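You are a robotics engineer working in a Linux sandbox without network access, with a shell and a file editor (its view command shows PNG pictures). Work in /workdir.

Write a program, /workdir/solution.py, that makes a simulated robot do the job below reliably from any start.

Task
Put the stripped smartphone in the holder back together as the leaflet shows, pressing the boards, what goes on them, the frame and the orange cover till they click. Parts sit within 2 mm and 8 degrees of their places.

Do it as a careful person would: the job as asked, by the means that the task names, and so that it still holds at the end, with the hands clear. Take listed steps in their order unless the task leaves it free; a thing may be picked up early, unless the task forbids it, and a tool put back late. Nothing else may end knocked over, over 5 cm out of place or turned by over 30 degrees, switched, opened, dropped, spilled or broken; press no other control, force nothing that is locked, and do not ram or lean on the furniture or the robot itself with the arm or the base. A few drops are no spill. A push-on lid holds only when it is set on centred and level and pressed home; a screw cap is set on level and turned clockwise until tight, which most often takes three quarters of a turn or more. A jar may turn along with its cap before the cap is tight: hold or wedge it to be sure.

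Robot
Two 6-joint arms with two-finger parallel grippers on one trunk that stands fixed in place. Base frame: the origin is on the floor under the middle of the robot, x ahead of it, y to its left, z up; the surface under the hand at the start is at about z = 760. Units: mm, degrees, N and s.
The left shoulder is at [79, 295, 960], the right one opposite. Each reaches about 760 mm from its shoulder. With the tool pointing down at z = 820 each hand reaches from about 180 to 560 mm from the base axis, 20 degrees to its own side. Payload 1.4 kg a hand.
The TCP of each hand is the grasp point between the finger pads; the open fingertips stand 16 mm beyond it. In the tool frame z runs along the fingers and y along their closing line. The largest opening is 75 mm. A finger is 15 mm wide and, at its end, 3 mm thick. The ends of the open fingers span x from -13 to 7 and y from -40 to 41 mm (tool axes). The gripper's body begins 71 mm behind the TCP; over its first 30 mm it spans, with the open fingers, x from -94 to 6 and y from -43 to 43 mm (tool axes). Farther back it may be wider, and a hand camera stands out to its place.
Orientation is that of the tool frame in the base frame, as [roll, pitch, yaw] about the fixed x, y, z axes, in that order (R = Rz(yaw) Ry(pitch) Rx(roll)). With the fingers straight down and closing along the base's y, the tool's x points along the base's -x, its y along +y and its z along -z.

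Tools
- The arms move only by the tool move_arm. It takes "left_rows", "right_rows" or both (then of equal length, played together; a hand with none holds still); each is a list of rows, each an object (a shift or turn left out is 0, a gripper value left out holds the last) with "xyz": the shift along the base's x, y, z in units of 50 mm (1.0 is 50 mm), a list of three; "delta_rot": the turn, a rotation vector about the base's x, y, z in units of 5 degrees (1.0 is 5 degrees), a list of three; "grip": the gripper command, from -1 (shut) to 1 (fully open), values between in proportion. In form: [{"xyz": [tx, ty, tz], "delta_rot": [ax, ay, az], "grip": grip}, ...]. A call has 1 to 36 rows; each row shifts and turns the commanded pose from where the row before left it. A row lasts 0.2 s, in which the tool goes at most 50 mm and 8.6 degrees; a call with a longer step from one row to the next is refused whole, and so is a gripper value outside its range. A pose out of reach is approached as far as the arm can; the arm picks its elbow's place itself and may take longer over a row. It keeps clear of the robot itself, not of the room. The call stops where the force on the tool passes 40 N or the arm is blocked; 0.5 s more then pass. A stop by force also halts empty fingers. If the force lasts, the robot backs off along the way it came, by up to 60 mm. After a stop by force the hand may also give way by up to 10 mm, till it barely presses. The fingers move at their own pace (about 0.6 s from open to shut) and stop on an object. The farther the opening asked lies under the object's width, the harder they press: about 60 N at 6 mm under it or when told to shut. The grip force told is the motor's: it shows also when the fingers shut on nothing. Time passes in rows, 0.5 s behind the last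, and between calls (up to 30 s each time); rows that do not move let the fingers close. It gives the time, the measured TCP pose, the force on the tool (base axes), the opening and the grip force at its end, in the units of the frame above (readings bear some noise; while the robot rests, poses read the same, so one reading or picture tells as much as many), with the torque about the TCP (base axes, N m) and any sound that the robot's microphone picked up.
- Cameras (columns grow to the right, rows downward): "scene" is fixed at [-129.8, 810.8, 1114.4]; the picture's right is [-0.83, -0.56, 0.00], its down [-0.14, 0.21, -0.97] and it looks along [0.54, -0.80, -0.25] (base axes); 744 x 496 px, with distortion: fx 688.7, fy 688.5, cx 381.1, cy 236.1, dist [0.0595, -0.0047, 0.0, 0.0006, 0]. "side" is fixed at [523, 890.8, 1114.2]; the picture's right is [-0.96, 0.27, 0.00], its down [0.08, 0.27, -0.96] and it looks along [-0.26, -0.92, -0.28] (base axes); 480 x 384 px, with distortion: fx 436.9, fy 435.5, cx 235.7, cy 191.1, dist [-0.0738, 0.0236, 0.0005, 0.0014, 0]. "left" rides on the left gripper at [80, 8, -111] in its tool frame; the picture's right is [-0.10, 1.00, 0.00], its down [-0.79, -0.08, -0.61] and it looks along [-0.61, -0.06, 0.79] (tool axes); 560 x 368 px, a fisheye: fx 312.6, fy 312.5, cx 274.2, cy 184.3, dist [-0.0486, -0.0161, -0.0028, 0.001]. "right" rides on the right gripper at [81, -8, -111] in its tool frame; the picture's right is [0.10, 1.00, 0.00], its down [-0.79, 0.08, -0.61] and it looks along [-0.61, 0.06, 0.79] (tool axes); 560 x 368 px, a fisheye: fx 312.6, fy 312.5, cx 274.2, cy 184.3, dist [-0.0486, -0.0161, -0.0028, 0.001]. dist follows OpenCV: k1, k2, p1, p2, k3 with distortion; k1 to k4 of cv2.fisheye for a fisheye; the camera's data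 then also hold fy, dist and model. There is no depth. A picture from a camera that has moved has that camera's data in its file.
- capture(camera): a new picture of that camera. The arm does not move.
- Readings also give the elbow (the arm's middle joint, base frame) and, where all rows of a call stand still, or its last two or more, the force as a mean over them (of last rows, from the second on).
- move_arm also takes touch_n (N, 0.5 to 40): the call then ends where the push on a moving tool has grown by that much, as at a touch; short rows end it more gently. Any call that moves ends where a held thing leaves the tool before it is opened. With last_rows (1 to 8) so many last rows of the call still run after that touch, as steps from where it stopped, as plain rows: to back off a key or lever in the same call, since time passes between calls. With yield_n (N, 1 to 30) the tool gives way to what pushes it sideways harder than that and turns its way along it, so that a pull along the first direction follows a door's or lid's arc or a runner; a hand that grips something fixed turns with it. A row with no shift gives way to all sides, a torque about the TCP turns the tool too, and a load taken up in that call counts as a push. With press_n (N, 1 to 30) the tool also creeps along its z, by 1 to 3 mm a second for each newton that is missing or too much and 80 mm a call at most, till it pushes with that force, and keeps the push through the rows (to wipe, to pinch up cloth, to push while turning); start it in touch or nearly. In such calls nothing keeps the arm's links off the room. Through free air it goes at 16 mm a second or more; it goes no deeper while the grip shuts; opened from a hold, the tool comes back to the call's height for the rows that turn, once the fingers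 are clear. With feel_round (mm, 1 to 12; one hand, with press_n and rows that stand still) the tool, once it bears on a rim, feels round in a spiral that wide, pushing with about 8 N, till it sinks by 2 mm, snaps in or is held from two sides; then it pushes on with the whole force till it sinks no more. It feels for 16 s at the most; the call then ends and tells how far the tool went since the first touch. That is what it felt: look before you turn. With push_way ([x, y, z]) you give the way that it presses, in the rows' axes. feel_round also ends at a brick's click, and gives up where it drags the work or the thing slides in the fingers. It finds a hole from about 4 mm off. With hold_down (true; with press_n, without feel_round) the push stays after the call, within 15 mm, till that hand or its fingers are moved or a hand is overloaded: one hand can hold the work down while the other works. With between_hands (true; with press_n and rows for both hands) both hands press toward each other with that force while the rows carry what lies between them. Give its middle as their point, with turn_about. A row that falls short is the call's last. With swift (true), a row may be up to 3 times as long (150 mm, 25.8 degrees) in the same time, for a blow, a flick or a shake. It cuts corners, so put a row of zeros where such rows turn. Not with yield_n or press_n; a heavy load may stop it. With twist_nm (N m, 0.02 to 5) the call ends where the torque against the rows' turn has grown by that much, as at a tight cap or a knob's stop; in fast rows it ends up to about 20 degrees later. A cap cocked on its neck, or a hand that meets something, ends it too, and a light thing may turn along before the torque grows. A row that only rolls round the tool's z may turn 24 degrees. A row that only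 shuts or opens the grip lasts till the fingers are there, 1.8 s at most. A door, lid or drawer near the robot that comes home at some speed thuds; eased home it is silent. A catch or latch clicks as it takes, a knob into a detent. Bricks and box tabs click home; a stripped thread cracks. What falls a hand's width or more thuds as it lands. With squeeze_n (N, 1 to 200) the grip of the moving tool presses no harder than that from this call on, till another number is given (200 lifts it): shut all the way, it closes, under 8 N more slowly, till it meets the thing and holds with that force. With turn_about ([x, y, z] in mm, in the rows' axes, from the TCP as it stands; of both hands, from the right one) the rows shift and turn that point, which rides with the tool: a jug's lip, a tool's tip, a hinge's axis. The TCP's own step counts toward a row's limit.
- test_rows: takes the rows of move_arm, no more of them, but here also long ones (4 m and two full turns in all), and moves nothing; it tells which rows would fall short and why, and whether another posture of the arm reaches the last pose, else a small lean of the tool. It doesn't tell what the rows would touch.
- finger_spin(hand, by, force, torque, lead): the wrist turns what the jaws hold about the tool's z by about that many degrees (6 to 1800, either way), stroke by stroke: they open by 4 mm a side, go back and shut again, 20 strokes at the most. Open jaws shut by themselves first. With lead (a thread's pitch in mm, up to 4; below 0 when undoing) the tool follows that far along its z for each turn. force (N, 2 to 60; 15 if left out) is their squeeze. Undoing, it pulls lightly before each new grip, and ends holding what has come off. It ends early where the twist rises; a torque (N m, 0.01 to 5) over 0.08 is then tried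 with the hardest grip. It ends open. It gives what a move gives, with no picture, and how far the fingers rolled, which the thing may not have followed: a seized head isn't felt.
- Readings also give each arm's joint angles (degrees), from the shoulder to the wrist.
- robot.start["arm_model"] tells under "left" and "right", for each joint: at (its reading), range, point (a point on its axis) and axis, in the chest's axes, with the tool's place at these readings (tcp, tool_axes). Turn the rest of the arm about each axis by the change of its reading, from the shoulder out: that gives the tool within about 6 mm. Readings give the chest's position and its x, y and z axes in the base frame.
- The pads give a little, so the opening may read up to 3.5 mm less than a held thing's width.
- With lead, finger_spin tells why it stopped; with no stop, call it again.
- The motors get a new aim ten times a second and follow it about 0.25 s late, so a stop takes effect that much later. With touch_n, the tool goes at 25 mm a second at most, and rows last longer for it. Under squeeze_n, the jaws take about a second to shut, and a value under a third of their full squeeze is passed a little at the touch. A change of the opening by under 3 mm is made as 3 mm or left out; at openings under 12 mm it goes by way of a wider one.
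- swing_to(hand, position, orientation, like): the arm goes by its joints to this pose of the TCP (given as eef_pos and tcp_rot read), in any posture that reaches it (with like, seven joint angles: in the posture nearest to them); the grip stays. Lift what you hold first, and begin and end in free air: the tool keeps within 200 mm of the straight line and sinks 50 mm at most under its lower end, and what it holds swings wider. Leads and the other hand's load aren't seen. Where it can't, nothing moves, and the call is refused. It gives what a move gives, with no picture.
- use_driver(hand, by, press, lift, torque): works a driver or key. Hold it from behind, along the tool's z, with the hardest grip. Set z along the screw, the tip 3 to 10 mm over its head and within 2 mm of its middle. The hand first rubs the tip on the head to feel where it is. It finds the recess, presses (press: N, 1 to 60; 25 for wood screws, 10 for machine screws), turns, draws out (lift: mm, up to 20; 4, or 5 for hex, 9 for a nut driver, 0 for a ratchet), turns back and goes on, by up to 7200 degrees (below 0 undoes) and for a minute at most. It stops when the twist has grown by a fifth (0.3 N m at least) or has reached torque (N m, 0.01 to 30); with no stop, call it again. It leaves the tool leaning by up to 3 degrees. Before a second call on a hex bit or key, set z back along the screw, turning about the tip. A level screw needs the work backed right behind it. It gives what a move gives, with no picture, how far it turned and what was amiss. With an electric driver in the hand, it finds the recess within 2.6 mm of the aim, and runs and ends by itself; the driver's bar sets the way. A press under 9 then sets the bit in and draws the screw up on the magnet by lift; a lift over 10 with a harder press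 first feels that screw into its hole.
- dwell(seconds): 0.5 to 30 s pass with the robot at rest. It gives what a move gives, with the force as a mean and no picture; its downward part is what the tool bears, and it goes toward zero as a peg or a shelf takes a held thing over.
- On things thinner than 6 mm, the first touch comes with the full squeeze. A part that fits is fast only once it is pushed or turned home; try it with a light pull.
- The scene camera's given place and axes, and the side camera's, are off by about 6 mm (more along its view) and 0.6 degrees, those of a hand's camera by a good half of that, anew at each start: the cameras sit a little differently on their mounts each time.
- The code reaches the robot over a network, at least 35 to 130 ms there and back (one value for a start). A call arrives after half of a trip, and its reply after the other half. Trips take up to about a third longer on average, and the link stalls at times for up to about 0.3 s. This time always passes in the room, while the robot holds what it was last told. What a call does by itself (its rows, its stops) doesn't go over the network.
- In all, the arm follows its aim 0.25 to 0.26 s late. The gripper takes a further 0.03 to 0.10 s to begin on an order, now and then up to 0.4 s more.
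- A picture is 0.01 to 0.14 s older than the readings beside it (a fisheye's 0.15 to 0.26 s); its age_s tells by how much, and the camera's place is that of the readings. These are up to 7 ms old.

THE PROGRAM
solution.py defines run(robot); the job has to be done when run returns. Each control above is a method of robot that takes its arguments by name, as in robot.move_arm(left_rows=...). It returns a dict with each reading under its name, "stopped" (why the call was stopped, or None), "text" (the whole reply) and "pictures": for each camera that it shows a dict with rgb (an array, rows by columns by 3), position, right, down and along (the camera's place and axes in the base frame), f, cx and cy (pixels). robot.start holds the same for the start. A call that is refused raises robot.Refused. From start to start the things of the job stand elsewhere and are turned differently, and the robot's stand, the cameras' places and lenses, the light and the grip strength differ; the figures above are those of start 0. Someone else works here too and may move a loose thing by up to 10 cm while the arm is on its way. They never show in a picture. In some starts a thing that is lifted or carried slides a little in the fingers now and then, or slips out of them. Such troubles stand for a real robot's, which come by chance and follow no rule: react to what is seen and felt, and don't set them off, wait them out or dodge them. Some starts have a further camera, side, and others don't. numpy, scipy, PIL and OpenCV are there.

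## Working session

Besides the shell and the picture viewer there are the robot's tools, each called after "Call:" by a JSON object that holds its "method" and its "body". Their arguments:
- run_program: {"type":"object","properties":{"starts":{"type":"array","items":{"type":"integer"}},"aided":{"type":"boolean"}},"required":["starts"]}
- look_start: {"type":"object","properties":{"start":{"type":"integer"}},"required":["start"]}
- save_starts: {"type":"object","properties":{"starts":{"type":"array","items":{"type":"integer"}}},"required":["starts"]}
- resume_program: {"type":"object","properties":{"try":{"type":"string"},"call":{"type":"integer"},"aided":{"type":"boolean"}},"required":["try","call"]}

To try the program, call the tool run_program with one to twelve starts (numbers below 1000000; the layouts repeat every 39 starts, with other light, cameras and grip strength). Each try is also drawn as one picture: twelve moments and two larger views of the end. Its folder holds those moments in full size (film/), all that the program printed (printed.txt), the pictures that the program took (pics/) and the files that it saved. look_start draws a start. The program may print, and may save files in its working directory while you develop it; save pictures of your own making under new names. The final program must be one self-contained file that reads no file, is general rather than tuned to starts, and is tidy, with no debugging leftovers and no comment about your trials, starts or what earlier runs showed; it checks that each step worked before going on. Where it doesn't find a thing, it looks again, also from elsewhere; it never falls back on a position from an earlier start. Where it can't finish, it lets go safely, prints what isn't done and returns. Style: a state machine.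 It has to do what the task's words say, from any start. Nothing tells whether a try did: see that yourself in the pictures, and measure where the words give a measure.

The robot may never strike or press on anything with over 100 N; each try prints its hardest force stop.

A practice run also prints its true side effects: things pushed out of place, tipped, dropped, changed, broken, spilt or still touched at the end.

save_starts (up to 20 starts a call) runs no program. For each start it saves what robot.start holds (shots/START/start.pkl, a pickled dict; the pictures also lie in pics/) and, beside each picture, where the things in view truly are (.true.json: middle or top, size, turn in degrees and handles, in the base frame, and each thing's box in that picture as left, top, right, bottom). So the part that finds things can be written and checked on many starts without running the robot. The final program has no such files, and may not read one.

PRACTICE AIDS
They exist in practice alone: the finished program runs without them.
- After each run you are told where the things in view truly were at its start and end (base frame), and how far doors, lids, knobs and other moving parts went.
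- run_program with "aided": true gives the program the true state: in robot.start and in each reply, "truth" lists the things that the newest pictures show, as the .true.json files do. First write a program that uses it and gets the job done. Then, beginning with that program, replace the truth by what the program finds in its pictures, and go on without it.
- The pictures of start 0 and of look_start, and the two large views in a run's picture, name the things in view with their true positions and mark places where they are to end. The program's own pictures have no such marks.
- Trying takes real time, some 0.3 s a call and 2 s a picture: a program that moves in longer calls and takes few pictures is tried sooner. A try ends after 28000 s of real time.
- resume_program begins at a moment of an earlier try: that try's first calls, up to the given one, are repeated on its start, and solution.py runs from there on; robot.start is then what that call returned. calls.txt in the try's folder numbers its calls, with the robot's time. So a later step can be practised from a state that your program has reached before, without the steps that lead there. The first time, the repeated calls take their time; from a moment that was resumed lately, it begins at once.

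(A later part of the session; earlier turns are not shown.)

```bash
cd /workdir/dev/src; cat 35_find.py
```

```text
# ---------------------------------------------------------------- finding parts

def over_mat(points):
    """How far points lie within the mat's outline (negative outside)."""
    x, y = points[..., 0], points[..., 1]
    return np.minimum(np.minimum(x - MAT[0], MAT[1] - x), np.minimum(y - MAT[2], MAT[3] - y))


def over_holder(point, margin=0.0):
    return bool(np.all(np.abs(point[:2]) < np.array(HOLDER[:2]) + margin))


class Drawing:
    """How a part at a pose looks from a place; project gives the pixels of points."""

    def __init__(self, part, placed, eye, project, margin):
        pixels = project(apply(placed, part.points))
        self.corner = np.floor(pixels.min(0)).astype(int) - margin
        self.size = np.ceil(pixels.max(0)).astype(int) + margin + 1 - self.corner
        self.fine = 3 if self.size.max() < 80 else 1
        pixels = np.rint(16 * ((pixels - self.corner + 0.5) * self.fine - 0.5)).astype(np.int32)
        self.faces = np.zeros(self.size[::-1] * self.fine, np.uint8)      # the face at each spot, counted from one
        sights = apply(inverse(placed), eye) - part.points[part.starts[:-1]]
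        for face in np.flatnonzero((sights * part.normals).sum(1) > 0):
            cv2.fillPoly(self.faces, [pixels[part.starts[face]:part.starts[face + 1]]],
                         int(face) + 1 if part.paints[face] else 0, shift=4)

    def painted(self, values, blur):
        """The picture of a row of values for each face, blurred like a camera's."""
        image = np.vstack([0 * values[0], values]).astype(np.float32)[self.faces]
        return cv2.GaussianBlur(cv2.resize(image, self.size, interpolation=cv2.INTER_AREA), (0, 0), blur)


def compare(view, seen, part, placed, shifts, on_bench=True):
    """The evidence in a view for a part at a pose moved by each of these level shifts, and how much of it is seen.

    It is the mean log odds of its pixels against their showing the bare bench or just anything.
    Pixels close round it that don't look like the bench speak against it.
    """
    middle = apply(placed, part.middle)
    centre = view.pixels(middle + np.vstack([np.zeros(3), np.column_stack([shifts, 0 * shifts[:, 0]])]))
    scale = view.focal[0] / np.linalg.norm(middle - view.eye)
    drawing = Drawing(part, placed, view.eye, view.pixels, round(3 * scale) + 2)
    columns, rows = (start + np.arange(size) for start, size in zip(drawing.corner, drawing.size))
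    bare, plain = view.bare if on_bench else (np.full_like(view.shades, 0.7), np.zeros(seen.shape))
    ground = bare.take(rows, 0, mode="clip").take(columns, 1, mode="clip")
    lit = np.clip((part.normals @ placed[2, :3] - 0.15) / 0.7, 0, 1)[:, None]
    shine = part.looks[:, 3:]
    aside = 0.19 - 0.12 * shine + (0.13 + 0.14 * shine) * cv2.mean(ground)[:3]      # the light on upright faces
    doubt = lit * (0.13 + 0.12 * shine) + (1 - lit) * 0.35 + 0.6 * lit * (1 - lit)
    image = drawing.painted(np.hstack([part.looks[:, :3] * (lit + (1 - lit) * aside), 0 * lit + 1, doubt]), 0.9)
    if over_mat(apply(placed, part.corners)).max() < 1 and over_mat(middle + unit(view.eye - middle)) > over_mat(middle):
        image *= ~view.mat.take(rows, 0, mode="clip").take(columns, 1, mode="clip")[..., None]      # it lies behind the mat's edge
    share = image[..., 3:4]
    expected = tint(image[..., :3] + (1 - share) * ground)
    slope = cv2.magnitude(*(cv2.Sobel(expected, -1, *way, ksize=1) for way in ((1, 0), (0, 1))))
    spread = cv2.magnitude((image[..., 4:] + 0.15 * (1 - share)) * np.float32([1, 0.2, 0.14]), 0.3 * slope)
    outside = cv2.distanceTransform(np.uint8(share < 0.3), cv2.DIST_L2, 3)
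    stride = 1 + int(math.sqrt(share.sum() / 250))
    chosen = (rows[:, None] % stride == 0) & (columns % stride == 0)
    inner = chosen & (share[..., 0] > (0.4 if on_bench else 0.8))
    offsets = np.rint(centre[1:] - centre[0]).astype(int)

    def spots(where):
        v, u = np.nonzero(where)
        return np.ravel_multi_index((rows[v] + offsets[:, 1:], columns[u] + offsets[:, :1]), seen.shape, "clip")

    at, about = spots(inner), spots(chosen & (outside > 1.5) & (outside < 1.5 + 2.5 * scale))
    like = likeness(view.tints.reshape(-1, 3).take(at, 0) - expected[inner], spread[inner])
    shown, count = seen.take(at), max(inner.sum(), 1)
    if on_bench:
        like = 0.45 * np.log(0.1 + like / spread[inner].prod(1) / (150 + 3000 * plain.take(at)))
    clutter = (seen.take(about) * np.maximum(1 - 3 * plain.take(about), 0)).sum(1) * on_bench
    return ((shown * like).sum(1) - (1.0 if part.small else 0.4) * clutter) / count, shown.sum(1) / count


class Chart:
    """The whole bench from straight above, pieced together from many views."""

    CELL, ORIGIN, HEIGHT = 2.0, np.array([-226.0, -380.0]), 4.0

    def __init__(self, sights):
        x, y = np.arange(self.ORIGIN[0], 112, self.CELL), np.arange(self.ORIGIN[1], -self.ORIGIN[1], self.CELL)
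        grid = np.stack(np.broadcast_arrays(x[:, None], y[None], self.HEIGHT), -1)
        total, mixed = 1e-9, 0.0
        for view, seen in sights:
            pixels = view.pixels(grid)
            layers = view.colours(pixels, np.dstack([view.tints, 1 - view.bare[1]]).astype(np.float32))
            weight = view.colours(pixels, np.float32(seen)) * (200 / np.linalg.norm(grid - view.eye, axis=2)[..., None]) ** 6
            total, mixed = total + weight, mixed + weight * layers
        self.seen = total[..., 0] > 0.002
        self.tints, self.strange = np.float32(mixed / total)[..., :3], np.float32((mixed / total)[..., 3] * self.seen)

    def peaks(self, scores, least, apart, count):
        """The cells with the highest scores."""
        scores, cells = scores.copy(), []
        while len(cells) < count and scores.max() > least:
            cells.append(np.unravel_index(scores.argmax(), scores.shape))
            cv2.circle(scores, tuple(map(int, cells[-1][::-1])), round(apart / self.CELL), -1.0, -1)
        return cells

    def specks(self, count):
        """Where something small may lie."""
        smooth = cv2.GaussianBlur(self.strange, (0, 0), 4 / self.CELL)
        xx, xy, yy = (cv2.Sobel(smooth, -1, *order, ksize=3) for order in ((2, 0), (1, 1), (0, 2)))
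        roundness = -(xx + yy) / 2 - 0.8 * np.hypot((xx - yy) / 2, xy)
        return [self.ORIGIN + self.CELL * np.array(cell) for cell in self.peaks(roundness, 0.035, 9, count)]

    def likely_lies(self, part):
        """Where a large part may lie, and at which bearings."""
        paints, scores = {paint for paint in part.paints if paint}, []
        layers = [np.float32(self.seen * (2 * likeness(self.tints - tint(paint.rgb), (0.3, 0.06, 0.045)) + self.strange - 1.5))
                  for paint in paints] + [-0.5 * self.strange]
        bearings = np.arange(0, 360 / part.symmetry, 12)
        for bearing in bearings:
            drawing = Drawing(part, turn("z", bearing), 1e5 * UP, lambda points: points[:, 1::-1] / self.CELL, 4)
            masks = [drawing.painted(np.equal(part.paints, paint)[:, None], 0.3) for paint in paints]
            outside = cv2.distanceTransform(np.uint8(sum(masks) < 0.3), cv2.DIST_L2, 3)
            score = sum(cv2.filter2D(layer, -1, mask, anchor=(-drawing.corner).tolist(), borderType=cv2.BORDER_CONSTANT)
                        for layer, mask in zip(layers, masks + [np.float32((outside > 1.5) & (outside < 3.5))]))
            scores.append(score / np.sum(masks))
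        return [(self.ORIGIN + self.CELL * np.array(cell), bearings[np.argmax(scores, 0)[cell]])
                for cell in self.peaks(np.max(scores, 0), -0.3, 0.7 * part.radius, 3)]


def levels_at(part, place, reach):
    """The heights of what may bear a part near a place; None stands for leaning on the mat's edge."""
    depth = over_mat(np.asarray(place))
    return ([0.0] * int(depth > -reach) + [TABLE_Z] * int(depth < reach - min(part.half))
            + [None] * int(-part.radius - reach < depth < reach) + [STAND_Z] * int(part.on_stand and depth > 0))


def resting(part, facing, place, level):
    """The pose of a part with this rotation whose middle is over a place."""
    rotation, corners = facing[:3, :3], part.corners - part.middle
    if level is None:
        beyond = np.array([MAT[0] - place[0], place[0] - MAT[1], MAT[2] - place[1], place[1] - MAT[3]])
        outward = np.array([[-1, 0, 0], [1, 0, 0], [0, -1, 0], [0, 1, 0]])[beyond.argmax()]
        extent, thickness, tilt = (corners @ rotation.T @ outward).max(), (corners @ rotation[2]).max(), 0.0
        for _ in range(4):
            tilt = min(50 * DEG, math.atan2(-TABLE_Z, beyond.max() + extent * math.cos(tilt) - thickness * math.sin(tilt)))
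        rotation, level = spin(np.cross(UP, outward), tilt) @ rotation, TABLE_Z
    return shift(place[0], place[1], level - (corners @ rotation[2]).min()) @ pose(rotation) @ shift(*-part.middle)


@dataclass
class Find:
    score: float
    pose: np.ndarray
    level: float


def sights_of(views, hidden):
    """Each view with the pixels in which it shows the bench, and not one of these things."""
    return [(view, view.free & view.bench & ~view.cover(solids=hidden)) for view in views]


def best_sights(sights, part, place, count=3):
    ring = np.array([[place[0] + x, place[1] + y, 3.0] for x, y in itertools.product(np.linspace(-0.6, 0.6, 3) * part.radius, repeat=2)])
    merits = [view.shows(view.pixels(ring), seen).mean() * (200 / np.linalg.norm(view.eye - ring[4])) ** 2 for view, seen in sights]
    return [sights[i] for i in np.argsort(merits)[::-1][:count] if merits[i] > 0.25 * max(merits) > 0]


def search(sights, part, around, reach, bearings, swing, facing, level, hopeless=-math.inf):
    """The best pose of a part within reach of a place and within a swing of these bearings, and the evidence for it."""
    step = np.clip(min(part.half) / 3, 1.4, 4)
    spread = step * np.arange(-(reach // step), reach // step + 1)
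    shifts = np.stack(np.meshgrid(spread, spread), -1).reshape(-1, 2)
    fine = np.stack(np.meshgrid(*[np.linspace(-1, 1, 5)] * 2), -1).reshape(-1, 2)
    around = np.array(around[:2], float)
    for some, slack in ((1, 0.4), (2, 0.2), (4, 0)):
        poses = [resting(part, turn("z", bearing) @ facing, around, level) for bearing in bearings]
        scores, shares = np.array([np.sum([compare(*sight, part, placed, shifts) for sight in sights[:some]], axis=0)
                                   for placed in poses]).swapaxes(0, 1)
        scores /= np.maximum(shares, 0.8)
        scores += 0.1 * part.on_stand * np.cos(part.symmetry * DEG * np.array([[heading(placed)] for placed in poses]))
        i, j = np.unravel_index(scores.argmax(), scores.shape)
        around += shifts[j]
        found = Find(scores[i, j], shift(*shifts[j]) @ poses[i], level)
        if found.score < hopeless - slack:
            break
        bearings, shifts = bearings[i] + swing * np.array([-0.67, 0, 0.67]), step * fine
        step, swing = step / 2.5, swing / 3
    depth = over_mat(around)
    if level == 0 and depth < -1.5 or level is None and depth > 2.5 or level == TABLE_Z and depth > 2 - min(*part.half, part.height / 2):
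        found.score -= 0.3      # it couldn't lie so
    return found


def search_lies(sights, part, place, bearing, facings, least):
    """The best way for a part to lie near a place; the plain ways are preferred."""
    best, reach = Find(least, None, None), 5 if part.small else 10
    for facing, level in itertools.product(facings, levels_at(part, place, reach) if sights else []):
        span = 360 / part.symmetry if abs(facing[2, 2]) > 0.5 else 360
        bearings, swing = (np.arange(0, span, 30), 15) if part.small else (bearing + np.array([-6, 0, 6]), 3)
        find = search(sights, part, place, reach, bearings, swing, facing, level, best.score)
        find.score -= 0.15 * (facing[2, 2] < 0.5) + 0.08 * (level is None) + 0.2 * (part.on_stand and level != STAND_Z)
        best = max(best, find, key=lambda f: f.score)
    return best


def silhouette(part, placed):
    """A part's corners, with a margin."""
    return apply(placed, part.corners + np.sign(part.corners - part.middle) * [1, 1, 0.4] * (1.2 + part.radius / 30))


def on_stand(part, placed):
    return part.on_stand and bool(abs(placed[2, 3] - STAND_Z) < 1)


def take_stock(views, parts, hidden, shunned, lowest):
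    """Finds these parts in the views, the large ones first; shunned are (part, place) pairs that have proved wrong."""
    found, hidden = {}, list(hidden)
    for least, small, odd in ((0.6, False, False), (0.45, True, False), (lowest, True, True)):
        missing = [part for part in parts if part not in found and (small or not part.small)]
        if not missing:
            continue
        sights, offers = sights_of(views, hidden), []
        chart = Chart(sights)
        specks = [(place, 0) for place in chart.specks(len(missing) + 7)]
        for part in missing:
            for place, bearing in specks if part.small else chart.likely_lies(part):
                find = search_lies(best_sights(sights, part, place), part, place, bearing, part.facings(odd), least)
                find.score -= 0.3 * sum(other is part and np.linalg.norm(place - at) < 10 for other, at in shunned)
                if DEBUG and find.pose is not None: print(odd, part.name, place, round(find.score, 2), find.level, find.pose[2, :3])  # dev
                offers += [(find, part)] * int(find.score > least)
        for find, part in sorted(offers, key=lambda offer: -offer[0].score):
            plumb = apply(find.pose, part.middle) + np.outer(np.arange(-9, 10), UP)
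            if part not in found and all(gap_to(plumb, [(other.pose, p.blocks)]) > 1 for p, other in found.items()):
                found[part] = find
                hidden += [silhouette(part, find.pose)] + [apply(find.pose, part.stand_corners)] * on_stand(part, find.pose)
    return found


DEBUG, DUMP = False, []  # dev


def fit_part(views, part, start, information, reaches=(3, 2, 1.5), expected=None):
    sights = [(view, part.edges_from(apply(inverse(start), view.eye))) for view in views]
    return fit_edges(sights, start, information, reaches, expected)


def lying(placed, rise, tilt):
    """Information matrix of a part that lies on something, with its height and tilt known so well."""
    to_outer = np.kron(np.eye(2), placed[:3, :3])
    return to_outer.T @ certainty((2, 2, rise), (tilt, tilt, 8)) @ to_outer


def lies_flat(placed):
    return np.abs(placed[2, :3]).max() > math.cos(1.5 * DEG)


def fit_lying(views, part, start):
    """The pose of a part on the bench, from a rough one."""
    if not lies_flat(start):
        return fit_part(views, part, start, lying(start, 1.2, 8 if part.small else 3), (4, 3, 2, 1.5)).pose
    flat = fit_part(views, part, start, lying(start, 0.03, 0.05))
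    free = flat if part.small else fit_part(views, part, flat.pose, lying(start, 2, 3), (6, 4, 2.5, 1.5))
    return free.pose if free.matched > 1.15 * flat.matched + 5 else flat.pose


def resemblance(views, part, placed):
    """From 0 to 1: how well the pictures' colours match those of a part at a pose."""
    like, seen = np.sum([compare(view, view.free, part, placed, np.zeros((1, 2)), False) for view in views], axis=0)[:, 0]
    return like / (seen + 1e-6)


def best_fit(views, part, expected, information, nudges):
    """The best of several edge fits, begun at these shifts from where a part is expected."""
    fits = [fit_part(views, part, expected @ shift(*nudge), information, (2.5, 1.5, 1.5), expected) for nudge in nudges]
    for fit in fits:
        fit.resemblance = resemblance(views, part, fit.pose)
    return max(fits, key=lambda f: (f.share + 0.1) * (f.resemblance + 0.1) * (1 - 0.01 * apart(expected, f.pose)[0] ** 2))
```

```bash
cd /workdir/dev/src; cat 40_arm.py 50_grasp.py
```

```text
# ---------------------------------------------------------------- an arm

class Trouble(Exception):
    """A step that didn't go as planned."""


class Dropped(Trouble):
    """The part has left the fingers."""


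class Blocked(Trouble):
    """The hand has met something, or takes its own firm push for that; it has eased off."""


class Chain:
    """An arm's joints as its motors reckon them, in the base frame."""

    def __init__(self, start, name):
        model = start["arm_model"][name]
        chest = pose(np.array(start["chest axes"]).T, start["chest position"])
        self.used = [i for i, (low, high) in enumerate(model["range"]) if high > low]
        self.zero = np.array(model["at"])[self.used] * DEG
        self.limits = np.array(model["range"])[self.used].T * DEG
        self.points = apply(chest, model["point"])[self.used]
        self.axes = unit(np.array(model["axis"]) @ chest[:3, :3].T)[self.used]
        self.tool = chest @ pose(np.array(model["tool_axes"]).T, model["tcp"])
        self.tool[:3, :3] = Rotation.from_matrix(self.tool[:3, :3]).as_matrix()

    def forward(self, q):
        """The tool's pose and its Jacobian."""
        rotation, place, axes, points = np.eye(3), np.zeros(3), [], []
        for axis, point, angle in zip(self.axes, self.points, q - self.zero):
            axes.append(rotation @ axis)
            points.append(rotation @ point + place)
            rotation = rotation @ spin(axis, angle)
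            place = points[-1] - rotation @ point
        tool = pose(rotation, place) @ self.tool
        a, r = np.array(axes).T, (tool[:3, 3] - np.array(points)).T
        return tool, np.array([a[1] * r[2] - a[2] * r[1], a[2] * r[0] - a[0] * r[2], a[0] * r[1] - a[1] * r[0], *a])

    def guess(self, goal):
        """Rough joint angles for a pose; None where the arm is too short for it."""
        upper, fore = np.linalg.norm(np.diff(self.points[1:4], axis=0), axis=1)
        shoulder = self.points[1] - self.points[0]
        x, y, z = apply(goal, WRIST) - self.points[0]
        bearing = math.atan2(y, x)
        pitch = math.atan2(goal[0, 2] * math.cos(bearing) + goal[1, 2] * math.sin(bearing), -goal[2, 2])
        out = math.hypot(x, y) - math.hypot(*shoulder[:2]) - WRIST_LINK * math.sin(pitch)
        up = z - shoulder[2] + WRIST_LINK * math.cos(pitch)
        span = math.hypot(out, up)
        if span > upper + fore + 2:
            return None
        bend = max(0.25, 2 * math.acos(min(1.0, span / (upper + fore))))
        raised = math.atan2(out, up) - bend / 2
        roll = (math.atan2(-goal[0, 1], goal[1, 1]) - bearing + math.pi) % (2 * math.pi) - math.pi
        return np.array([bearing * self.axes[0, 2], raised, bend + 0.25, math.pi - pitch - raised - bend - 0.25,
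                         math.pi / 2, roll * self.axes[5, 2]])

    def solve(self, goal, q, margin=0.0):
        """Joint angles for a pose, sought from q on; None where it is out of reach."""
        weights, last = np.array([1, 1, 1, 200, 200, 200.0]), math.inf
        for count in range(60):
            tool, jacobian = self.forward(q)
            miss = miss_between(tool, goal) * weights
            size = np.linalg.norm(miss)
            if size < 0.01:
                return q
            if count > 8 and size > 0.97 * last:
                break
            a, last = jacobian * weights[:, None], size
            change = np.linalg.solve(a.T @ a + np.eye(6) * (0.1 + 5 * size), a.T @ miss)
            q = np.clip(q + change * min(1, 0.5 / np.abs(change).max()), self.limits[0] + margin, self.limits[1] - margin)
        return None


class Arm:
    """One arm with its hand and camera. Poses are those of the true hand, in the mat frame.

    A Kalman filter learns from each picture of the bench how the true hand differs from the
    readings: the base's pose, joint offsets, sag, the tool's seat and the joints' passing play.
    """

    BASE, OFFSET, SAG, SEAT, PLAY = slice(0, 6), slice(6, 12), slice(12, 15), slice(15, 21), slice(21, 27)
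    PLAY_SPREAD = np.array([0.16, 0.1, 0.12, 0.24, 0.2, 0.2]) * DEG
    KICK = np.array([0.3, 1.2, 0.7, 0.3, 0.3, 0.6]) * DEG       # a passing push of the aim that overcomes friction
    LEAST = np.array([0.03, 0.04, 0.08, 0.08, 0.08, 0.2]) * DEG     # smaller steps aren't worth a kick
    STIFFNESS = np.array([80, 80, 80, 10, 10, 10.0]) * 1000     # N mm a radian

    def __init__(self, robot, name):
        self.robot, self.name = robot, name
        self.side = 1 if name == "left" else -1
        self.chain = Chain(robot.start, name)
        self.gripped = None     # the opening at which the fingers hold a part
        self.clicked = False
        self.read(robot.start)
        self.aim = self.q.copy()
        self.mount = inverse(self.reading) @ View(robot.start["pictures"][name]).camera
        self.base = np.eye(4)
        self.state = np.zeros(27)
        self.state[[4, 7]] = -0.8 * DEG, 0.65 * DEG
        self.spread = np.diag(np.concatenate([
            [20, 30, 5, 0.5 * DEG, 0.5 * DEG, 3 * DEG], np.array([1, 1, 1.5, 2.5, 2.5, 2.5]) * DEG,
            np.full(3, 0.7 * DEG), [0.5, 0.5, 0.5, 0.25 * DEG, 0.25 * DEG, 0.25 * DEG], self.PLAY_SPREAD]) ** 2)
        self.seen_at = self.q.copy()
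        self.kick = self.KICK.copy()
        self.load = np.zeros(6)     # the part of the aim that makes the hand press
        self.rest = self.chain.solve(hand_pose((270, 340 * self.side, 1000), 10 * self.side), self.q)

    # -- where the hand is

    def read(self, reply):
        self.reply = reply
        angles = Rotation.from_euler("xyz", reply[self.name + "_tcp_rot"], degrees=True)
        self.reading = pose(angles.as_matrix(), reply[self.name + "_eef_pos"])
        joints = np.array(reply[self.name + "_joint angles"])[self.chain.used] * DEG
        tool, jacobian = self.chain.forward(joints)
        weights = np.repeat([1 / 0.04, 1 / (0.035 * DEG)], 3)
        slopes = jacobian * weights[:, None]
        self.q = joints + np.linalg.solve(slopes.T @ slopes + np.eye(6) / (0.05 * DEG) ** 2,
                                          slopes.T @ (weights * miss_between(tool, self.reading)))
        self.force = np.array(reply.get(self.name + "_mean force", reply[self.name + "_force"]))
        self.opening, self.squeeze = reply[self.name + "_width"], reply[self.name + "_grasp_force"]
        heard = str(reply.get("heard"))
        if "snap" in heard or "pop" in heard:
            self.clicked = heard.rfind("snap") > heard.rfind("pop")

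    def slack(self, q, state):
        """True joint angles less the read ones."""
        slack = state[self.OFFSET] + state[self.PLAY]
        slack[1:4] += state[self.SAG] * [math.sin(q[1]) + math.sin(q[1] + q[2]) - 1.5,
                                        math.sin(q[1] + q[2]) - 0.8, math.cos(q[1] + q[2] + q[3]) + 0.9]
        return slack

    def hand_at(self, q, state=None):
        state = self.state if state is None else state
        tool = self.chain.forward(q + self.slack(q, state))[0]
        return from_twist(state[self.BASE]) @ self.base @ tool @ from_twist(state[self.SEAT])

    @property
    def hand(self):
        return self.hand_at(self.q)

    @property
    def shoulder(self):
        return apply(self.base, self.chain.points[0])

    def joints_for(self, hand, near=None, margin=2.0):
        """The readings at which the true hand has this pose, or None."""
        tool = inverse(from_twist(self.state[self.BASE]) @ self.base) @ hand @ inverse(from_twist(self.state[self.SEAT]))
        guess = self.chain.guess(tool)
        q = None if guess is None else self.chain.solve(tool, guess if near is None else near, -4 * DEG)
        if q is None:
            return None
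        q = q - self.slack(q, self.state)
        low, high = self.chain.limits
        return q if np.all(q > low + margin * DEG) and np.all(q < high - margin * DEG) else None

    def capture(self):
        """A picture from the hand's camera, with the readings that belong to it."""
        view = View(self.robot.capture(camera=self.name)["pictures"][self.name])
        view.q, view.opening = self.q, self.opening
        return view

    def inside(self, view):
        """A view as one of the hand's own frame, for looking at what the fingers hold."""
        view = copy.copy(view)
        view.camera = self.mount
        view.hide_hand(self.mount, 1)
        return view

    def locate(self, view, edges, cargo=()):
        """Finds the bench in a picture, learns from it, and gives the view its true camera pose."""
        if self.load.any():     # a hand that presses is bent, and teaches nothing
            known = self.state.copy(), self.spread.copy(), self.seen_at, self.load
            self.load = np.zeros(6)
            self.spread[self.PLAY, self.PLAY] += np.diag((2 * self.PLAY_SPREAD) ** 2)
            self.locate(view, edges, cargo)
            self.state, self.spread, self.seen_at, self.load = known
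            return view
        kept = np.ones(27)
        kept[self.PLAY] = 0.9 * np.exp(-np.abs(view.q - self.seen_at) / (1.5 * DEG))
        self.state, self.spread, self.seen_at = self.state * kept, self.spread * np.outer(kept, kept), view.q
        self.spread[self.PLAY, self.PLAY] += np.diag((1 - kept[self.PLAY] ** 2) * self.PLAY_SPREAD ** 2)
        hand = self.hand_at(view.q)
        view.camera = hand @ self.mount
        view.hide_hand(self.mount, 3, cargo)
        slopes = np.array([to_twist(hand @ inverse(self.hand_at(view.q, self.state + nudge))) / 1e-4
                           for nudge in 1e-4 * np.eye(27)]).T
        information = np.linalg.inv(slopes @ self.spread @ slopes.T)
        fit = fit_edges([(view, edges)], np.eye(4), information, (6, 4, 2.5, 1.5))
        if fit.share < 0.5 or np.trace(np.linalg.inv(information)[:3, :3]) > 10 ** 2:
            tries = [fit_edges([(view, edges)], guess, information, (10, 7, 4, 2.5, 1.5), np.eye(4))
                     for guess in find_bench(view)]
            fit = max([fit] + tries, key=lambda f: f.matched)
        view.fit = fit      # dev
        if fit.matched > 40 and fit.share > 0.3:
            gain = self.spread @ slopes.T @ information
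            self.state = self.state + gain @ to_twist(fit.pose)
            self.spread = self.spread - gain @ (np.linalg.inv(information) - np.linalg.inv(fit.information)) @ gain.T
            self.spread = (self.spread + self.spread.T) / 2
            view.camera = inverse(fit.pose) @ view.camera
            left = inverse(self.hand_at(view.q)) @ view.camera @ inverse(self.mount)
            self.state[self.SEAT] = to_twist(from_twist(self.state[self.SEAT]) @ left)
        view.hand = view.camera @ inverse(self.mount)
        return view

    def find_mount(self, views):
        """Learns from the fingers' outlines how the camera truly sits on the hand."""
        for view in views:
            view.camera = np.eye(4)
        sights = [(view, moved(finger_edges(view.opening), inverse(self.mount))) for view in views]
        tries = [fit_edges(sights, shift(x, y), certainty((2, 2, 4), 0.2), (8, 5, 3, 2, 1.5), np.eye(4))
                 for x in (-3, 0, 3) for y in (-3, 0, 3)]
        fit = max(tries, key=lambda f: f.matched)
        self.mount = self.mount @ inverse(fit.pose)
        return fit

    # -- room

    def clearance(self, hand, opening=FULL_OPENING):
        """How far the hand's body keeps from the bench, the leaflet and the robot's stand."""
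        hull = apply(hand, HAND_HULL)
        near_holder = np.all(np.abs(hull[:, :2]) < np.array(HOLDER[:2]) + 30, axis=1)
        gaps = [(hull[:, 2] - np.where(near_holder, 32, 14)).min()]
        hull = np.vstack([hull, apply(hand, finger_corners(opening, 1)), apply(hand, finger_corners(opening, -1))])
        aside = np.maximum(LEAFLET_SPAN[0] - hull[:, 1], hull[:, 1] - LEAFLET_SPAN[1]) - 25
        gaps.append(np.maximum((hull - LEAFLET_FOOT) @ LEAFLET_NORMAL, aside).min())
        hull = apply(inverse(self.base), hull)
        gaps.append(np.maximum(hull[:, 0] - STAND_FRONT, hull[:, 2] - STAND_TOP).min() - 10)
        gaps.append(np.linalg.norm(np.abs(hull[:, :2]) - np.abs(self.chain.points[0, :2]), axis=1).min() - PILLAR)
        return min(gaps)

    def reach(self, hand, opening=FULL_OPENING, near=None):
        """Joint angles for a pose that leaves the hand room, or None."""
        return self.joints_for(hand, near) if self.clearance(hand, opening) > 3 else None

    def above(self, q):
        """Postures that lead from this one up to the travelling height."""
        hand, postures = self.hand_at(q), []
        inward = unit((self.shoulder - hand[:3, 3]) * [1, 1, 0])
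        while hand[2, 3] < TRAVEL_Z - 1:
            rise = min(TRAVEL_Z - hand[2, 3], 25.0)
            for draw in (0, 0.3, 0.7, 1.5):
                higher = shift(*(rise * (UP + draw * inward))) @ hand
                found = self.joints_for(higher, postures[-1] if postures else q, 0.5)
                if found is not None and found[2] > min(q[2], 14 * DEG) - DEG:
                    break
            else:
                break
            hand = higher
            postures.append(found)
        return postures

    def passable(self, start, end):
        ends = [self.hand_at(start), self.hand_at(end)]
        hands = [self.hand_at(start + (end - start) * part) for part in np.linspace(0, 1, 14)[1:-1]]
        return (min(map(self.clearance, hands)) > min(15, *(self.clearance(hand) - 3 for hand in ends))
                and min(hand[2, 3] for hand in hands) > min(TRAVEL_Z, *(hand[2, 3] for hand in ends)) - 8)

    def route(self, end):
        """Postures that lead to a goal over everything on the bench."""
        out, back = [self.aim] + self.above(self.aim), [end] + self.above(end)
        ways = [[]]
        for part in (0.3, 0.6, 1.0):
            ways.append([q + part * (self.rest - q) * [0, 1, 1, 1, 1, 0] for q in (out[-1], back[-1])])
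        for way in ways:
            stops = [out[-1]] + way + [back[-1]]
            if all(self.passable(a, b) for a, b in zip(stops, stops[1:])):
                break
        return out[1:] + way + back[::-1]

    # -- moving

    def rows(self, path):
        tools = [self.chain.forward(q)[0] for q in [self.aim, *path]]
        return [{"xyz": ((b[:3, 3] - a[:3, 3]) / 50).tolist(),
                 "delta_rot": (to_vector(b[:3, :3] @ a[:3, :3].T) / (5 * DEG)).tolist()}
                for a, b in zip(tools, tools[1:])]

    def play(self, path, opening=None, **options):
        """Sends joint angles as rows."""
        rows = self.rows(path)
        if opening is not None:
            rows[0]["grip"] = float(np.clip(2 * opening / FULL_OPENING - 1, -1, 1))
        for chunk in np.array_split(rows, math.ceil(len(rows) / 36)):
            self.read(self.robot.move_arm(**{self.name + "_rows": list(chunk)}, **options))
            if self.reply["stopped"]:
                self.aim, self.load = self.q.copy(), np.zeros(6)
            if self.gripped and (self.opening < self.gripped - 2.5 or self.squeeze < 8 or "left the tool" in str(self.reply["stopped"])):
                self.aim, self.gripped = self.q.copy(), None
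                raise Dropped("the part slipped out of the fingers")
            if self.reply["stopped"]:
                return False
        self.aim = np.array(path[-1])
        return True

    def ramp(self, stops, speed=35.0, start=None):
        """Joint angles from the aim through these postures, in steps that a row can make."""
        path = []
        for start, end in zip([self.aim if start is None else start] + stops, stops):
            knots = [self.chain.forward(start + (end - start) * part)[0] for part in np.linspace(0, 1, 7)]
            steps = np.array([apart(a, b) for a, b in zip(knots, knots[1:])])
            count = max(1, math.ceil(6.3 * (steps / (speed, min(7.5, speed))).max()))
            path += [start + (end - start) * i / count for i in range(1, count + 1)]
        return path

    def travel(self, end, opening=None):
        """Goes to a posture through free air."""
        if end is None:
            raise Trouble(f"the {self.name} arm doesn't reach that far")
        for _ in range(3):
            path = self.ramp(self.route(end))
            way = np.sign(end - ([self.aim] + path)[max(len(path) - 3, 0)])
            went = self.play(path + [end + 0.7 * way * self.kick, end], opening)
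            if went and np.all(np.array(apart(self.hand, self.hand_at(end))) < (14, 3)):
                return
            self.aim = self.q.copy()
        raise Trouble(f"the {self.name} arm can't get to its goal")

    def slopes(self, point, q):
        """How a point of the hand moves, and the hand turns, with each joint."""
        jacobian = np.kron(np.eye(2), self.base[:3, :3]) @ self.chain.forward(q + self.slack(q, self.state))[1]
        jacobian[:3] += np.cross(jacobian[3:].T, self.hand_at(q)[:3, :3] @ point).T
        return jacobian

    def step(self, stops, speed=12.0, opening=None, first=()):
        """Moves through these postures, with a kick that frees the joints from friction."""
        end = stops[-1]
        change = end - ([self.q] + stops)[-2]
        way = np.sign(change) * (np.abs(change) > self.LEAST)
        path = self.ramp([*first, *(q + way * self.kick for q in self.ramp(stops, speed, self.q))])
        if not self.play(path + [end, end], opening):
            raise Blocked(f"the {self.name} hand met something")

    def line(self, goal, point=TIP):
        """Postures that carry a point of the hand straight to where it is in a pose."""
        start, stops = self.hand @ shift(*point), [self.q]
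        miss = miss_between(start, goal @ shift(*point))
        count = math.ceil(max(np.linalg.norm(miss[:3]) / 12, np.linalg.norm(miss[3:]) / (3 * DEG), 0.1))
        for part in np.arange(1, count + 1) / count:
            there = pose(from_vector(part * miss[3:]) @ start[:3, :3], start[:3, 3] + part * miss[:3])
            stops.append(self.joints_for(there @ shift(*-point), stops[-1], 1.0))
            if stops[-1] is None:
                raise Trouble(f"the {self.name} arm doesn't reach that far")
        return stops[1:]

    def glide(self, goal, point=TIP, speed=12.0, opening=None):
        self.aim = self.q.copy()
        self.step(self.line(goal, point), speed, opening)

    def servo(self, goal, mm, degrees=1.0, point=TIP, tries=10):
        """Brings a point of the hand to where it is in a pose near by; tells whether it got within the tolerance."""
        tolerance = np.concatenate([np.broadcast_to(mm, 3), np.broadcast_to(degrees, 3) * DEG])
        weights = tolerance[:3].min() / tolerance
        for count in range(tries + 1):
            miss = miss_between(self.hand @ shift(*point), goal @ shift(*point))
            self.aim = self.q.copy()
            self.count = count      # dev
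            if np.abs(miss / tolerance).max() < 1 + max(count - tries / 2, 0) / tries:
                return True
            if count == tries:
                return False
            if np.linalg.norm(miss[:3]) > 5 or np.linalg.norm(miss[3:]) > 2.5 * DEG:
                self.glide(goal, point)
                continue
            slopes = self.slopes(point, self.q) * weights[:, None]
            reluctance = np.diag(np.array([0.2, 0.3, 1, 0.6, 1, 0.8]) * (1 if count else 0.3) / DEG) ** 2
            change = np.linalg.solve(slopes.T @ slopes + reluctance, slopes.T @ (weights * miss))
            before = self.q
            self.step([self.aim + change * (0.7 if count else 0.9)])
            made, asked = (self.q - before) * np.sign(change), np.abs(change) > 1.5 * self.LEAST
            self.kick *= np.where(asked & (made < 0.2 * np.abs(change)), 1.08, 1)
            self.kick *= np.where(asked & (made > 1.5 * np.abs(change) + self.LEAST), 0.88, 1)
            self.kick = np.clip(self.kick, 0.6 * self.KICK, 1.7 * self.KICK)

    def land(self, drop, early, point=TIP):
        """Goes straight down onto what lies this far below, or up to so much higher, and stays lightly on it."""
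        self.aim, start = self.q.copy(), apply(self.hand, point)[2]
        self.step(self.line(shift(z=-drop - 3.5) @ self.hand, point), 3.0)
        for _ in range(3):
            if start - apply(self.hand, point)[2] < drop - early:       # friction has held the arm up
                self.play([self.aim + self.line(shift(z=-2) @ self.hand, point)[-1] - self.q] * 2)
        self.load = self.aim - self.q

    def bear(self, forces, point=TIP, stops=None):
        """Presses with these forces in turn at a point of the hand, which meanwhile passes through postures."""
        anchor, path = self.aim - self.load - self.q, []
        for force, q in zip(forces, stops or [self.q] * len(forces)):
            self.load = self.slopes(point, q)[:3].T @ force / self.STIFFNESS
            path.append(anchor + q + self.load)
        if not self.play(self.ramp(path) + path[-1:]):
            raise Blocked(f"the {self.name} hand met something")

    def lift(self, rise):
        """Stops pressing and rises, straight or, where the arm is too short for that, towards the shoulder."""
        self.load = np.zeros(6)
        inward = unit((self.shoulder - self.hand[:3, 3]) * [1, 1, 0])
        goals = [shift(*(rise * (UP + draw * inward))) @ self.hand for draw in (0, 0.3, 0.8)]
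        goal = next((goal for goal in goals if self.joints_for(goal, self.q, 1.0) is not None), goals[0])
        self.step(self.line(goal), 8, None, self.ramp([self.q]) + [self.q])

    def grip(self, opening, squeeze):
        self.gripped = None
        self.play([self.aim] * (2 + min(5, int(abs(opening - self.opening) / 3))), opening, squeeze_n=squeeze)

    def park(self):
        if np.abs(self.q - self.rest).max() > 3 * DEG:
            self.travel(self.rest)


# ---------------------------------------------------------------- grasps

def finger_points(opening):
    """Points over the lower ends of both fingers."""
    zs, backs, thicks = np.array(FINGER_SECTIONS)[::-1].T
    rows = []
    for z in TIP_Z - np.array([0, 1.5, 3, 5, 7.5, 10, 14, 18, 23, 29, 36]):
        back, thick = np.interp(z, zs, backs), np.interp(z, zs, thicks)
        rows += itertools.product(np.linspace(back, TIP_HALF, 7), opening / 2 + np.linspace(0, thick, 3), [z])
    return np.vstack([rows, np.array(rows) * [1, -1, 1]])


def tip_corners(opening):
    return np.array(list(itertools.product((-TIP_HALF, TIP_HALF), np.outer((-1, 1), opening / 2 + np.array([0, TIP_THICK])).flat,
                                           [TIP_Z])))


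def gap_to(points, obstacles):
    """The least distance of points from blocks, given as (pose, [low corners, high corners]) pairs."""
    gap = math.inf
    for placed, blocks in obstacles:
        local = apply(inverse(placed), points)[:, None]
        beyond = np.maximum(blocks[:, 0] - local, local - blocks[:, 1])
        gap = min(gap, (np.linalg.norm(np.maximum(beyond, 0), axis=2) + np.minimum(beyond.max(2), 0)).min())
    return gap


@dataclass
class Grasp:
    grip: Grip
    hand: np.ndarray        # in the part's frame
    cost: float
    bearing: float
    lean: float
    laying: tuple = None    # the hand's leans as it lets go of the part, and once the part has settled


def make_grasps(part, grip, bearing, lean, floors):
    """Ways to lay the pads on a grip's faces: the fullest one, and some to either side of it.

    The floors are pairs of an upward direction in the part's frame and the height over the part's
    lowest point that the fingertips have to keep in it.
    """
    attitude, along = hand_pose((0, 0, 0), bearing, lean), np.eye(3)[1 - grip.axis]
    half = np.array([grip.length / 2, np.ptp(grip.z) / 2])
    middle = np.array([*grip.middle, np.mean(grip.z)])
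    basis = np.array([along, UP])
    slides = np.unique(np.round(np.r_[np.arange(-9, 9.1, 1.0), np.linspace(-0.7, 0.7, 5) * half[0]]))
    places = np.array(list(itertools.product(slides, np.arange(-7.5, 7.6, 0.25))))
    origins = middle + places @ basis - TIP_Z * attitude[:3, 2]
    corners = apply(attitude, tip_corners(grip.width))
    kept = np.all([origins @ up + (corners @ up).min() >= (part.corners @ up).min() + height for up, height in floors], 0)
    origins, places = origins[kept], places[kept]
    counts = np.array([math.ceil(2 * half[0]), 7])
    face = (np.indices(counts).reshape(2, -1).T + 0.5) / counts * 2 * half - half
    x, _, z = np.moveaxis((middle + face @ basis - origins[:, None]) @ attitude[:3, :3], 2, 0)
    inside = np.clip(np.minimum.reduce([TIP_Z - z, TIP_HALF - x, 0.75 * (x + TIP_HALF) + 0.66 * (TIP_Z - z)]) / 0.8 + 0.5, 0, 1)
    areas = inside.mean(1) * 4 * half.prod()
    off = np.abs(inside @ face[:, 0]) / (inside.sum(1) + 1e-6)
    merits = np.sqrt(np.minimum(areas, 45)) - 3 * off / max(half[0], 6) + 0.02 * origins[:, 2]
    merits[areas < 2.3] = -math.inf
    grasps = []
    while len(grasps) < 5 and np.isfinite(merits).any():
        best = merits.argmax()
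        grasps.append(Grasp(grip, shift(*origins[best]) @ attitude, grip.cost - merits[best], bearing, lean))
        merits[np.abs(places[:, 0] - places[best, 0]) < max(1.9, 0.3 * half[0])] = -math.inf
    return [grasp for grasp in grasps if grasp.cost < grasps[0].cost + 2.5]


BEARINGS = ((90, -90), (0, 180))      # of a hand that closes along a part's x, or along its y
LEAN_LIMITS = (-33, 40)


@functools.cache
def upright_grasps(part):
    """The grasps with which a part can be set on its seat."""
    return [grasp for grip in part.grips for bearing in BEARINGS[grip.axis] for lean in (-30, -15, 0, 10, 20, 30, 38)
            for grasp in make_grasps(part, grip, bearing, lean, [(UP, grip.floor)])]


def quarter_turns(placed):
    """How many quarter turns a part is from upright."""
    return round(math.acos(np.clip(placed[2, 2], -1, 1)) / (90 * DEG))


@functools.cache
def moving_grasps(part, up):
    """Grasps for laying a part down elsewhere, on the same face or a quarter turn nearer to upright."""
    grasps = []
    for grip in part.grips:
        floor = 1.0 if part.small else grip.floor
        for bearing in BEARINGS[grip.axis] if abs(up[grip.axis]) < 0.5 else ():
            x, _, z = apply(turn("z", -bearing), up)
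            lies = math.atan2(-x, z) / DEG
            face = 90 * round(lies / 90)
            ends = {face, 0} if abs(face) < 180 else {face, face - 90, face + 90}
            for end, lean in itertools.product(ends, (LEAN_LIMITS[0], -15, 0, 15, 30, LEAN_LIMITS[1])):
                settled = lies + lean - end
                laid = float(np.clip(settled, *LEAN_LIMITS))
                if abs(settled - laid) < 22:
                    later_up = (turn("z", bearing) @ turn("y", laid - lies - lean))[:3, 2]
                    found = make_grasps(part, grip, bearing, lies + lean, [(np.array(up), floor), (later_up, floor)])
                    extra = abs(settled - laid) / 8 + (abs(lean) + abs(laid)) / 50
                    grasps += [replace(g, cost=g.cost + extra, laying=(laid, settled)) for g in found[:1 if part.small else 3]]
    return sorted(grasps, key=lambda grasp: grasp.cost)
```

```bash
cd /workdir/dev/src; cat 60_plan.py
```

```text
# ---------------------------------------------------------------- what lies where

def block(x0, x1, y0, y1, z0, z1):
    return np.array([[x0, y0, z0], [x1, y1, z1]], float)


GROUND = np.array([block(*MAT, -20, 0), block(TABLE_EDGE, 600, -900, 900, -40, TABLE_Z)])
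HOLDER_BLOCKS = np.array([block(-HOLDER[0], HOLDER[0], -HOLDER[1], HOLDER[1], 0, HOLDER[2]), KNOB_CORNERS[[0, -1]],
                          block(-29.5, 29.5, -70, 70, 0, FLOOR_Z), *[block(*jaw, 0, JAW_Z) for jaw in JAWS]])


class Bench:
    """What is known of the parts' places."""

    def __init__(self):
        self.parts = make_parts()
        self.poses = {}
        self.stands = {}        # where parts were found on their stands
        self.headings = Counter()
        self.seated = []
        self.holder = np.eye(4)

    def seat(self, part):
        return (self.seat(part.on) if part.on else self.holder) @ part.seat

    def note(self, part, placed):
        if part.on_stand:       # it is laid out the way round in which it goes in, which may not show
            last = self.headings[part]
            placed = min((placed @ symmetry for symmetry in part.turns()), key=lambda p: abs(heading(turn("z", -last) @ p)))
            self.headings[part] = heading(placed)
        if on_stand(part, placed):
            self.stands[part] = placed
        self.poses[part] = placed

    def obstacles(self, without, near):
        """The things about a place that the fingers may meet."""
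        things = [(np.eye(4), GROUND), (self.holder, HOLDER_BLOCKS)]
        things += [(placed, part.stand[None]) for part, placed in self.stands.items()]
        things += [(placed, part.blocks) for part, placed in self.poses.items() if part is not without]
        reach = 75 + without.radius / 2
        return things[:2] + [(placed, blocks) for placed, blocks in things[2:]
                             if np.linalg.norm(placed[:2, 3] - near[:2]) < np.abs(blocks[..., :2]).max() + reach]


# ---------------------------------------------------------------- planning

CORNERS = np.array([(1, 1), (1, -1), (-1, 1), (-1, -1)], float)
HOVER = 22.0


def shortfall(part):
    """How far within its seat's corner a part's low corner is set down."""
    return {Guide.POCKET: np.minimum(2.6, 0.52 * part.half), Guide.LID: np.full(2, -1.9), Guide.NOTHING: np.zeros(2)}[part.guide]


def entry(part, way):
    """A part's pose over its seat, tipped so that one corner dips in a little way off its own corner of the seat."""
    if part.guide is Guide.POCKET:
        tilt = np.clip(1.1 / (2 * part.half - shortfall(part)), np.minimum(2.6 * DEG, 1.6 / part.half), 8 * DEG)
    else:
        tilt = np.array([4.0, 0.9]) * DEG * (part.guide is Guide.LID)
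    corner = way * part.half
    tipped = pose(from_vector(np.array([-way[1] * tilt[1], way[0] * tilt[0], 0])))
    return shift(*(corner - way * shortfall(part))) @ tipped @ shift(*-corner)


def strain(q):
    """How badly a posture suits fine work."""
    return math.inf if q is None or q[2] < 16 * DEG else (max(0, 60 - q[2] / DEG) / 16) ** 2


@dataclass
class Hold:
    """An arm's way to hold a part."""
    arm: Arm
    grasp: Grasp
    cost: float
    ways: list = None       # the corners by which it can then go into its seat, best first
    turned: np.ndarray = None       # the pose of the part as it is to be picked
    opening: float = 0.0
    laid: np.ndarray = None     # the part's pose where it is let go, if it is not to go to its seat
    settled: np.ndarray = None      # and after that

    @property
    def kind(self):
        return self.arm.name, self.grasp.grip.axis, self.grasp.bearing, round(self.grasp.lean / 10)


class Planner:
    """Chooses how to get one part to its seat, if need be by way of other places on the mat."""

    def __init__(self, bench, arms, part):
        self.bench, self.arms, self.part = bench, arms, part
        self.failures = Counter()
        self.holds = self.seat_holds()

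    def seat_holds(self):
        """The holds with which the part can be put into its seat, best first."""
        part, goal, holds = self.part, self.bench.seat(self.part), []
        things = self.bench.obstacles(part, goal[:3, 3])[2:] if part.guide is not Guide.LID else []
        for grasp, arm in itertools.product(upright_grasps(part), self.arms):
            width = grasp.grip.width
            q = arm.reach(goal @ grasp.hand, width + 4)
            if strain(q) == math.inf or arm.reach(shift(z=part.rim + 10) @ goal @ grasp.hand, width + 4, q) is None:
                continue
            room = gap_to(apply(goal @ grasp.hand, finger_points(width + 3)), things)
            ways = []
            for way in CORNERS:
                tipped = shift(z=0.8) @ goal @ entry(part, way)
                cost = strain(arm.reach(shift(z=part.rim + 3) @ tipped @ grasp.hand, width, q))
                if cost < math.inf:
                    gap = min(gap_to(apply(tipped @ grasp.hand, finger_points(width)), things),
                              gap_to(apply(tipped, part.skirt), things) + 0.7)
                    ways.append((cost + 2 * max(0, 1.5 - gap), len(ways), way))
            ways = sorted(ways)[:2] + [w for w in sorted(ways)[2:] if w[0] < min(ways)[0] + 2]
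            if ways and room > -1:
                cost = grasp.cost + abs(grasp.lean) / 25 + strain(q) / 2 + np.mean([w[0] for w in ways[:2]])
                holds.append(Hold(arm, grasp, cost + 2 * max(0, 1 - room) + 2 * (len(ways) < 2), [w[2] for w in ways]))
        return sorted(holds, key=lambda hold: hold.cost)

    def blame(self, hold):
        """Makes a hold that has failed, and those like it, dearer."""
        self.failures[hold.kind] += 1
        self.holds = sorted((replace(h, cost=h.cost + 1.5 * (h.kind == hold.kind)) for h in self.holds), key=lambda h: h.cost)

    def pick_cost(self, hold, placed, things=None):
        """What it costs to take the part as it lies with a hold, and how wide to open for it."""
        hand, width = placed @ hold.grasp.hand, hold.grasp.grip.width
        q = hold.arm.reach(hand, width + 10)
        if strain(q) == math.inf or hold.arm.reach(shift(z=HOVER) @ hand, width + 10, q) is None:
            return math.inf, 0
        things, best = things or self.bench.obstacles(self.part, placed[:3, 3]), (math.inf, 0)
        for spare in (10, 7, 4):
            opening = min(width + spare, FULL_OPENING)
            gap = gap_to(apply(hand, finger_points(opening)), things)
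            best = min(best, (math.inf if gap < 0.2 else strain(q) + (10 - spare) / 4 + 1.5 * max(0, 1.4 - gap), opening))
            if gap > 1.4:
                break
        return best

    def picks(self, holds, placed, margin=0.0):
        """Those of these sorted holds that take the part as it lies, best first, down to a margin behind the best."""
        things, picks, least = self.bench.obstacles(self.part, placed[:3, 3]), [], math.inf
        for hold in holds:
            if hold.cost > least + margin:
                break
            for symmetry in [np.eye(4)] if self.part.on_stand or hold.grasp.laying else self.part.turns():
                cost, opening = self.pick_cost(hold, placed @ symmetry, things)
                if cost < math.inf:
                    picks.append(replace(hold, cost=hold.cost + cost, turned=placed @ symmetry, opening=opening))
                    least = min(least, picks[-1].cost)
        return sorted(picks, key=lambda pick: pick.cost)

    def moves(self, placed):
        """Holds for laying the part down elsewhere, each with the quarter turns that it leaves to do."""
        moves = []
        for grasp, arm in itertools.product(moving_grasps(self.part, tuple(np.round(placed[2, :3], 2))), self.arms):
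            hold = Hold(arm, grasp, grasp.cost)
            left = quarter_turns(hand_pose((0, 0, 0), 0, grasp.laying[1]) @ inverse(grasp.hand))
            moves.append((replace(hold, cost=hold.cost + 1.5 * self.failures[hold.kind]), left))
        return sorted(moves, key=lambda move: move[0].cost)

    def prospect(self, placed):
        """What it costs to go on from a pose."""
        turns = quarter_turns(placed)
        holds = [hold for hold, left in self.moves(placed) if left < turns] if turns else self.holds[:16]
        picks = self.picks(holds, placed)
        return 20 * turns + (picks[0].cost if picks else 16)

    def free_places(self):
        """Handy places on the mat with room for the part: for either arm, and for both."""
        part, places = self.part, []
        grid = np.array(list(itertools.product(range(-170, 60, 20), range(-300, 301, 20), [3])), float)
        room = np.array([min(over_mat(at) + 6, gap_to(at[None], self.bench.obstacles(part, at)[1:])) for at in grid])
        cramped = np.where(room < min(part.half) + 12, math.inf, np.maximum(0, part.radius + 22 - room) * (4 if part.small else 2))
        spans = [np.abs(np.linalg.norm((grid - arm.shoulder)[:, :2], axis=1) - 380) for arm in self.arms]
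        for costs in (np.max(spans, axis=0), *spans):
            costs = costs + cramped + 0.1 * np.abs(grid[:, 1])
            for _ in range(2):
                for place in places:
                    costs[np.linalg.norm(grid - place, axis=1) < 45] = math.inf
                if costs.min() < math.inf:
                    places.append(grid[costs.argmin()])
        return places

    def lay_down(self, picks):
        """The best of these holds and places for laying the part down, or None."""
        part, best, prospects = self.part, None, {}
        for index, place in enumerate(self.free_places()):
            things = self.bench.obstacles(part, place)
            for pick, bearing in itertools.product(picks, range(0, 360, 30)):
                laid, settled = (resting(part, hand_pose((0, 0, 0), bearing, lean) @ inverse(pick.grasp.hand), place, 0.0)
                                 for lean in pick.grasp.laying or [pick.grasp.lean] * 2)
                key = index, tuple(np.round(settled[:3, :3], 1).flat)
                if best and pick.cost + prospects.get(key, -8) > best.cost:
                    continue
                outline = apply(settled, part.skirt[::3])
                if over_mat(outline).min() < 2 or gap_to(outline, things[1:]) < 5:
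                    continue
                cost, opening = self.pick_cost(pick, laid, things)
                if cost < math.inf:
                    if key not in prospects:
                        prospects[key] = self.prospect(settled)
                    cost += pick.cost + prospects[key]
                    if not best or cost < best.cost:
                        best = replace(pick, cost=cost, laid=laid, settled=settled)
        return best

    def next_move(self, aside=False):
        """How to pick the part where it lies, and where to take it; None if there is no way."""
        placed = self.bench.poses[self.part]
        level = placed[2, 2] > math.cos((7 if self.part.small else 10) * DEG)
        direct = self.picks(self.holds, placed)[:1] if level and not aside else []
        if direct and direct[0].cost < self.holds[0].cost + 3.5:
            return direct[0]
        moves, picks = self.moves(placed), []
        for turns in range(3):
            found = self.picks([hold for hold, left in moves if left == turns], placed, 4)
            picks += list({pick.kind: pick for pick in found[::-1]}.values())[::-1][:6]
        staged = self.lay_down(picks)
        if direct and (not staged or direct[0].cost < staged.cost + 7):
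            return direct[0]
        return staged

    def press_pose(self, placed):
        """The arm, and the pose of its hand, for pressing the part with the fingertips."""
        part, options = self.part, []
        things = self.bench.obstacles(part, placed[:3, 3])[2:] if part.guide is not Guide.LID else []
        top = max(s.z[1] for s in part.shapes if s.solid and s.covers(np.array([part.press_at + [0, part.press_opening / 2]]), 1)[0])
        for arm, bearing, lean in itertools.product(self.arms, (0, 180) if part.press_opening else range(0, 360, 30),
                                                    (-15, 0, 10, 20, 30, 38)):
            point = TIP + [np.sign(lean) * TIP_HALF, 0, 0]
            hand = placed @ hand_pose((*part.press_at, top), bearing, lean) @ shift(*-point)
            q = arm.reach(shift(z=8) @ hand, part.press_opening)
            if strain(q) < math.inf:
                gap = gap_to(apply(hand, finger_points(part.press_opening)), things)
                cost = strain(q) + abs(lean) / 25 + 2 * max(0, 1.5 - gap) + np.ptp(q - arm.q) / 4
                options.append((cost, len(options), arm, hand, point))
        if not options:
            raise Trouble("no hand reaches the part to press it")
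        return min(options)[2:]


def viewpoints(arms, point, height):
    """Postures from which a hand's camera sees a point well, each with its cost and the way to the camera."""
    found = []
    for arm, swing, lean in itertools.product(arms, (0, -35, 35, -70, 70, -100, 100), (-20, 0, 15, 30, 40)):
        out = point - arm.shoulder
        hand = hand_pose(point, math.atan2(out[1], out[0]) / DEG + swing, lean) @ shift(-10, 0, -48)
        hand = shift(z=max(0, height + 14 - apply(hand, tip_corners(FULL_OPENING))[:, 2].min())) @ hand
        q = arm.reach(hand)
        if strain(q) < math.inf:
            sight = unit(apply(hand, arm.mount[:3, 3]) - point)
            found.append((strain(q) / 8 + np.abs(q - arm.q).max() / 2 + 4 * max(0, 0.7 - sight[2]), arm, q, sight))
    return found
```

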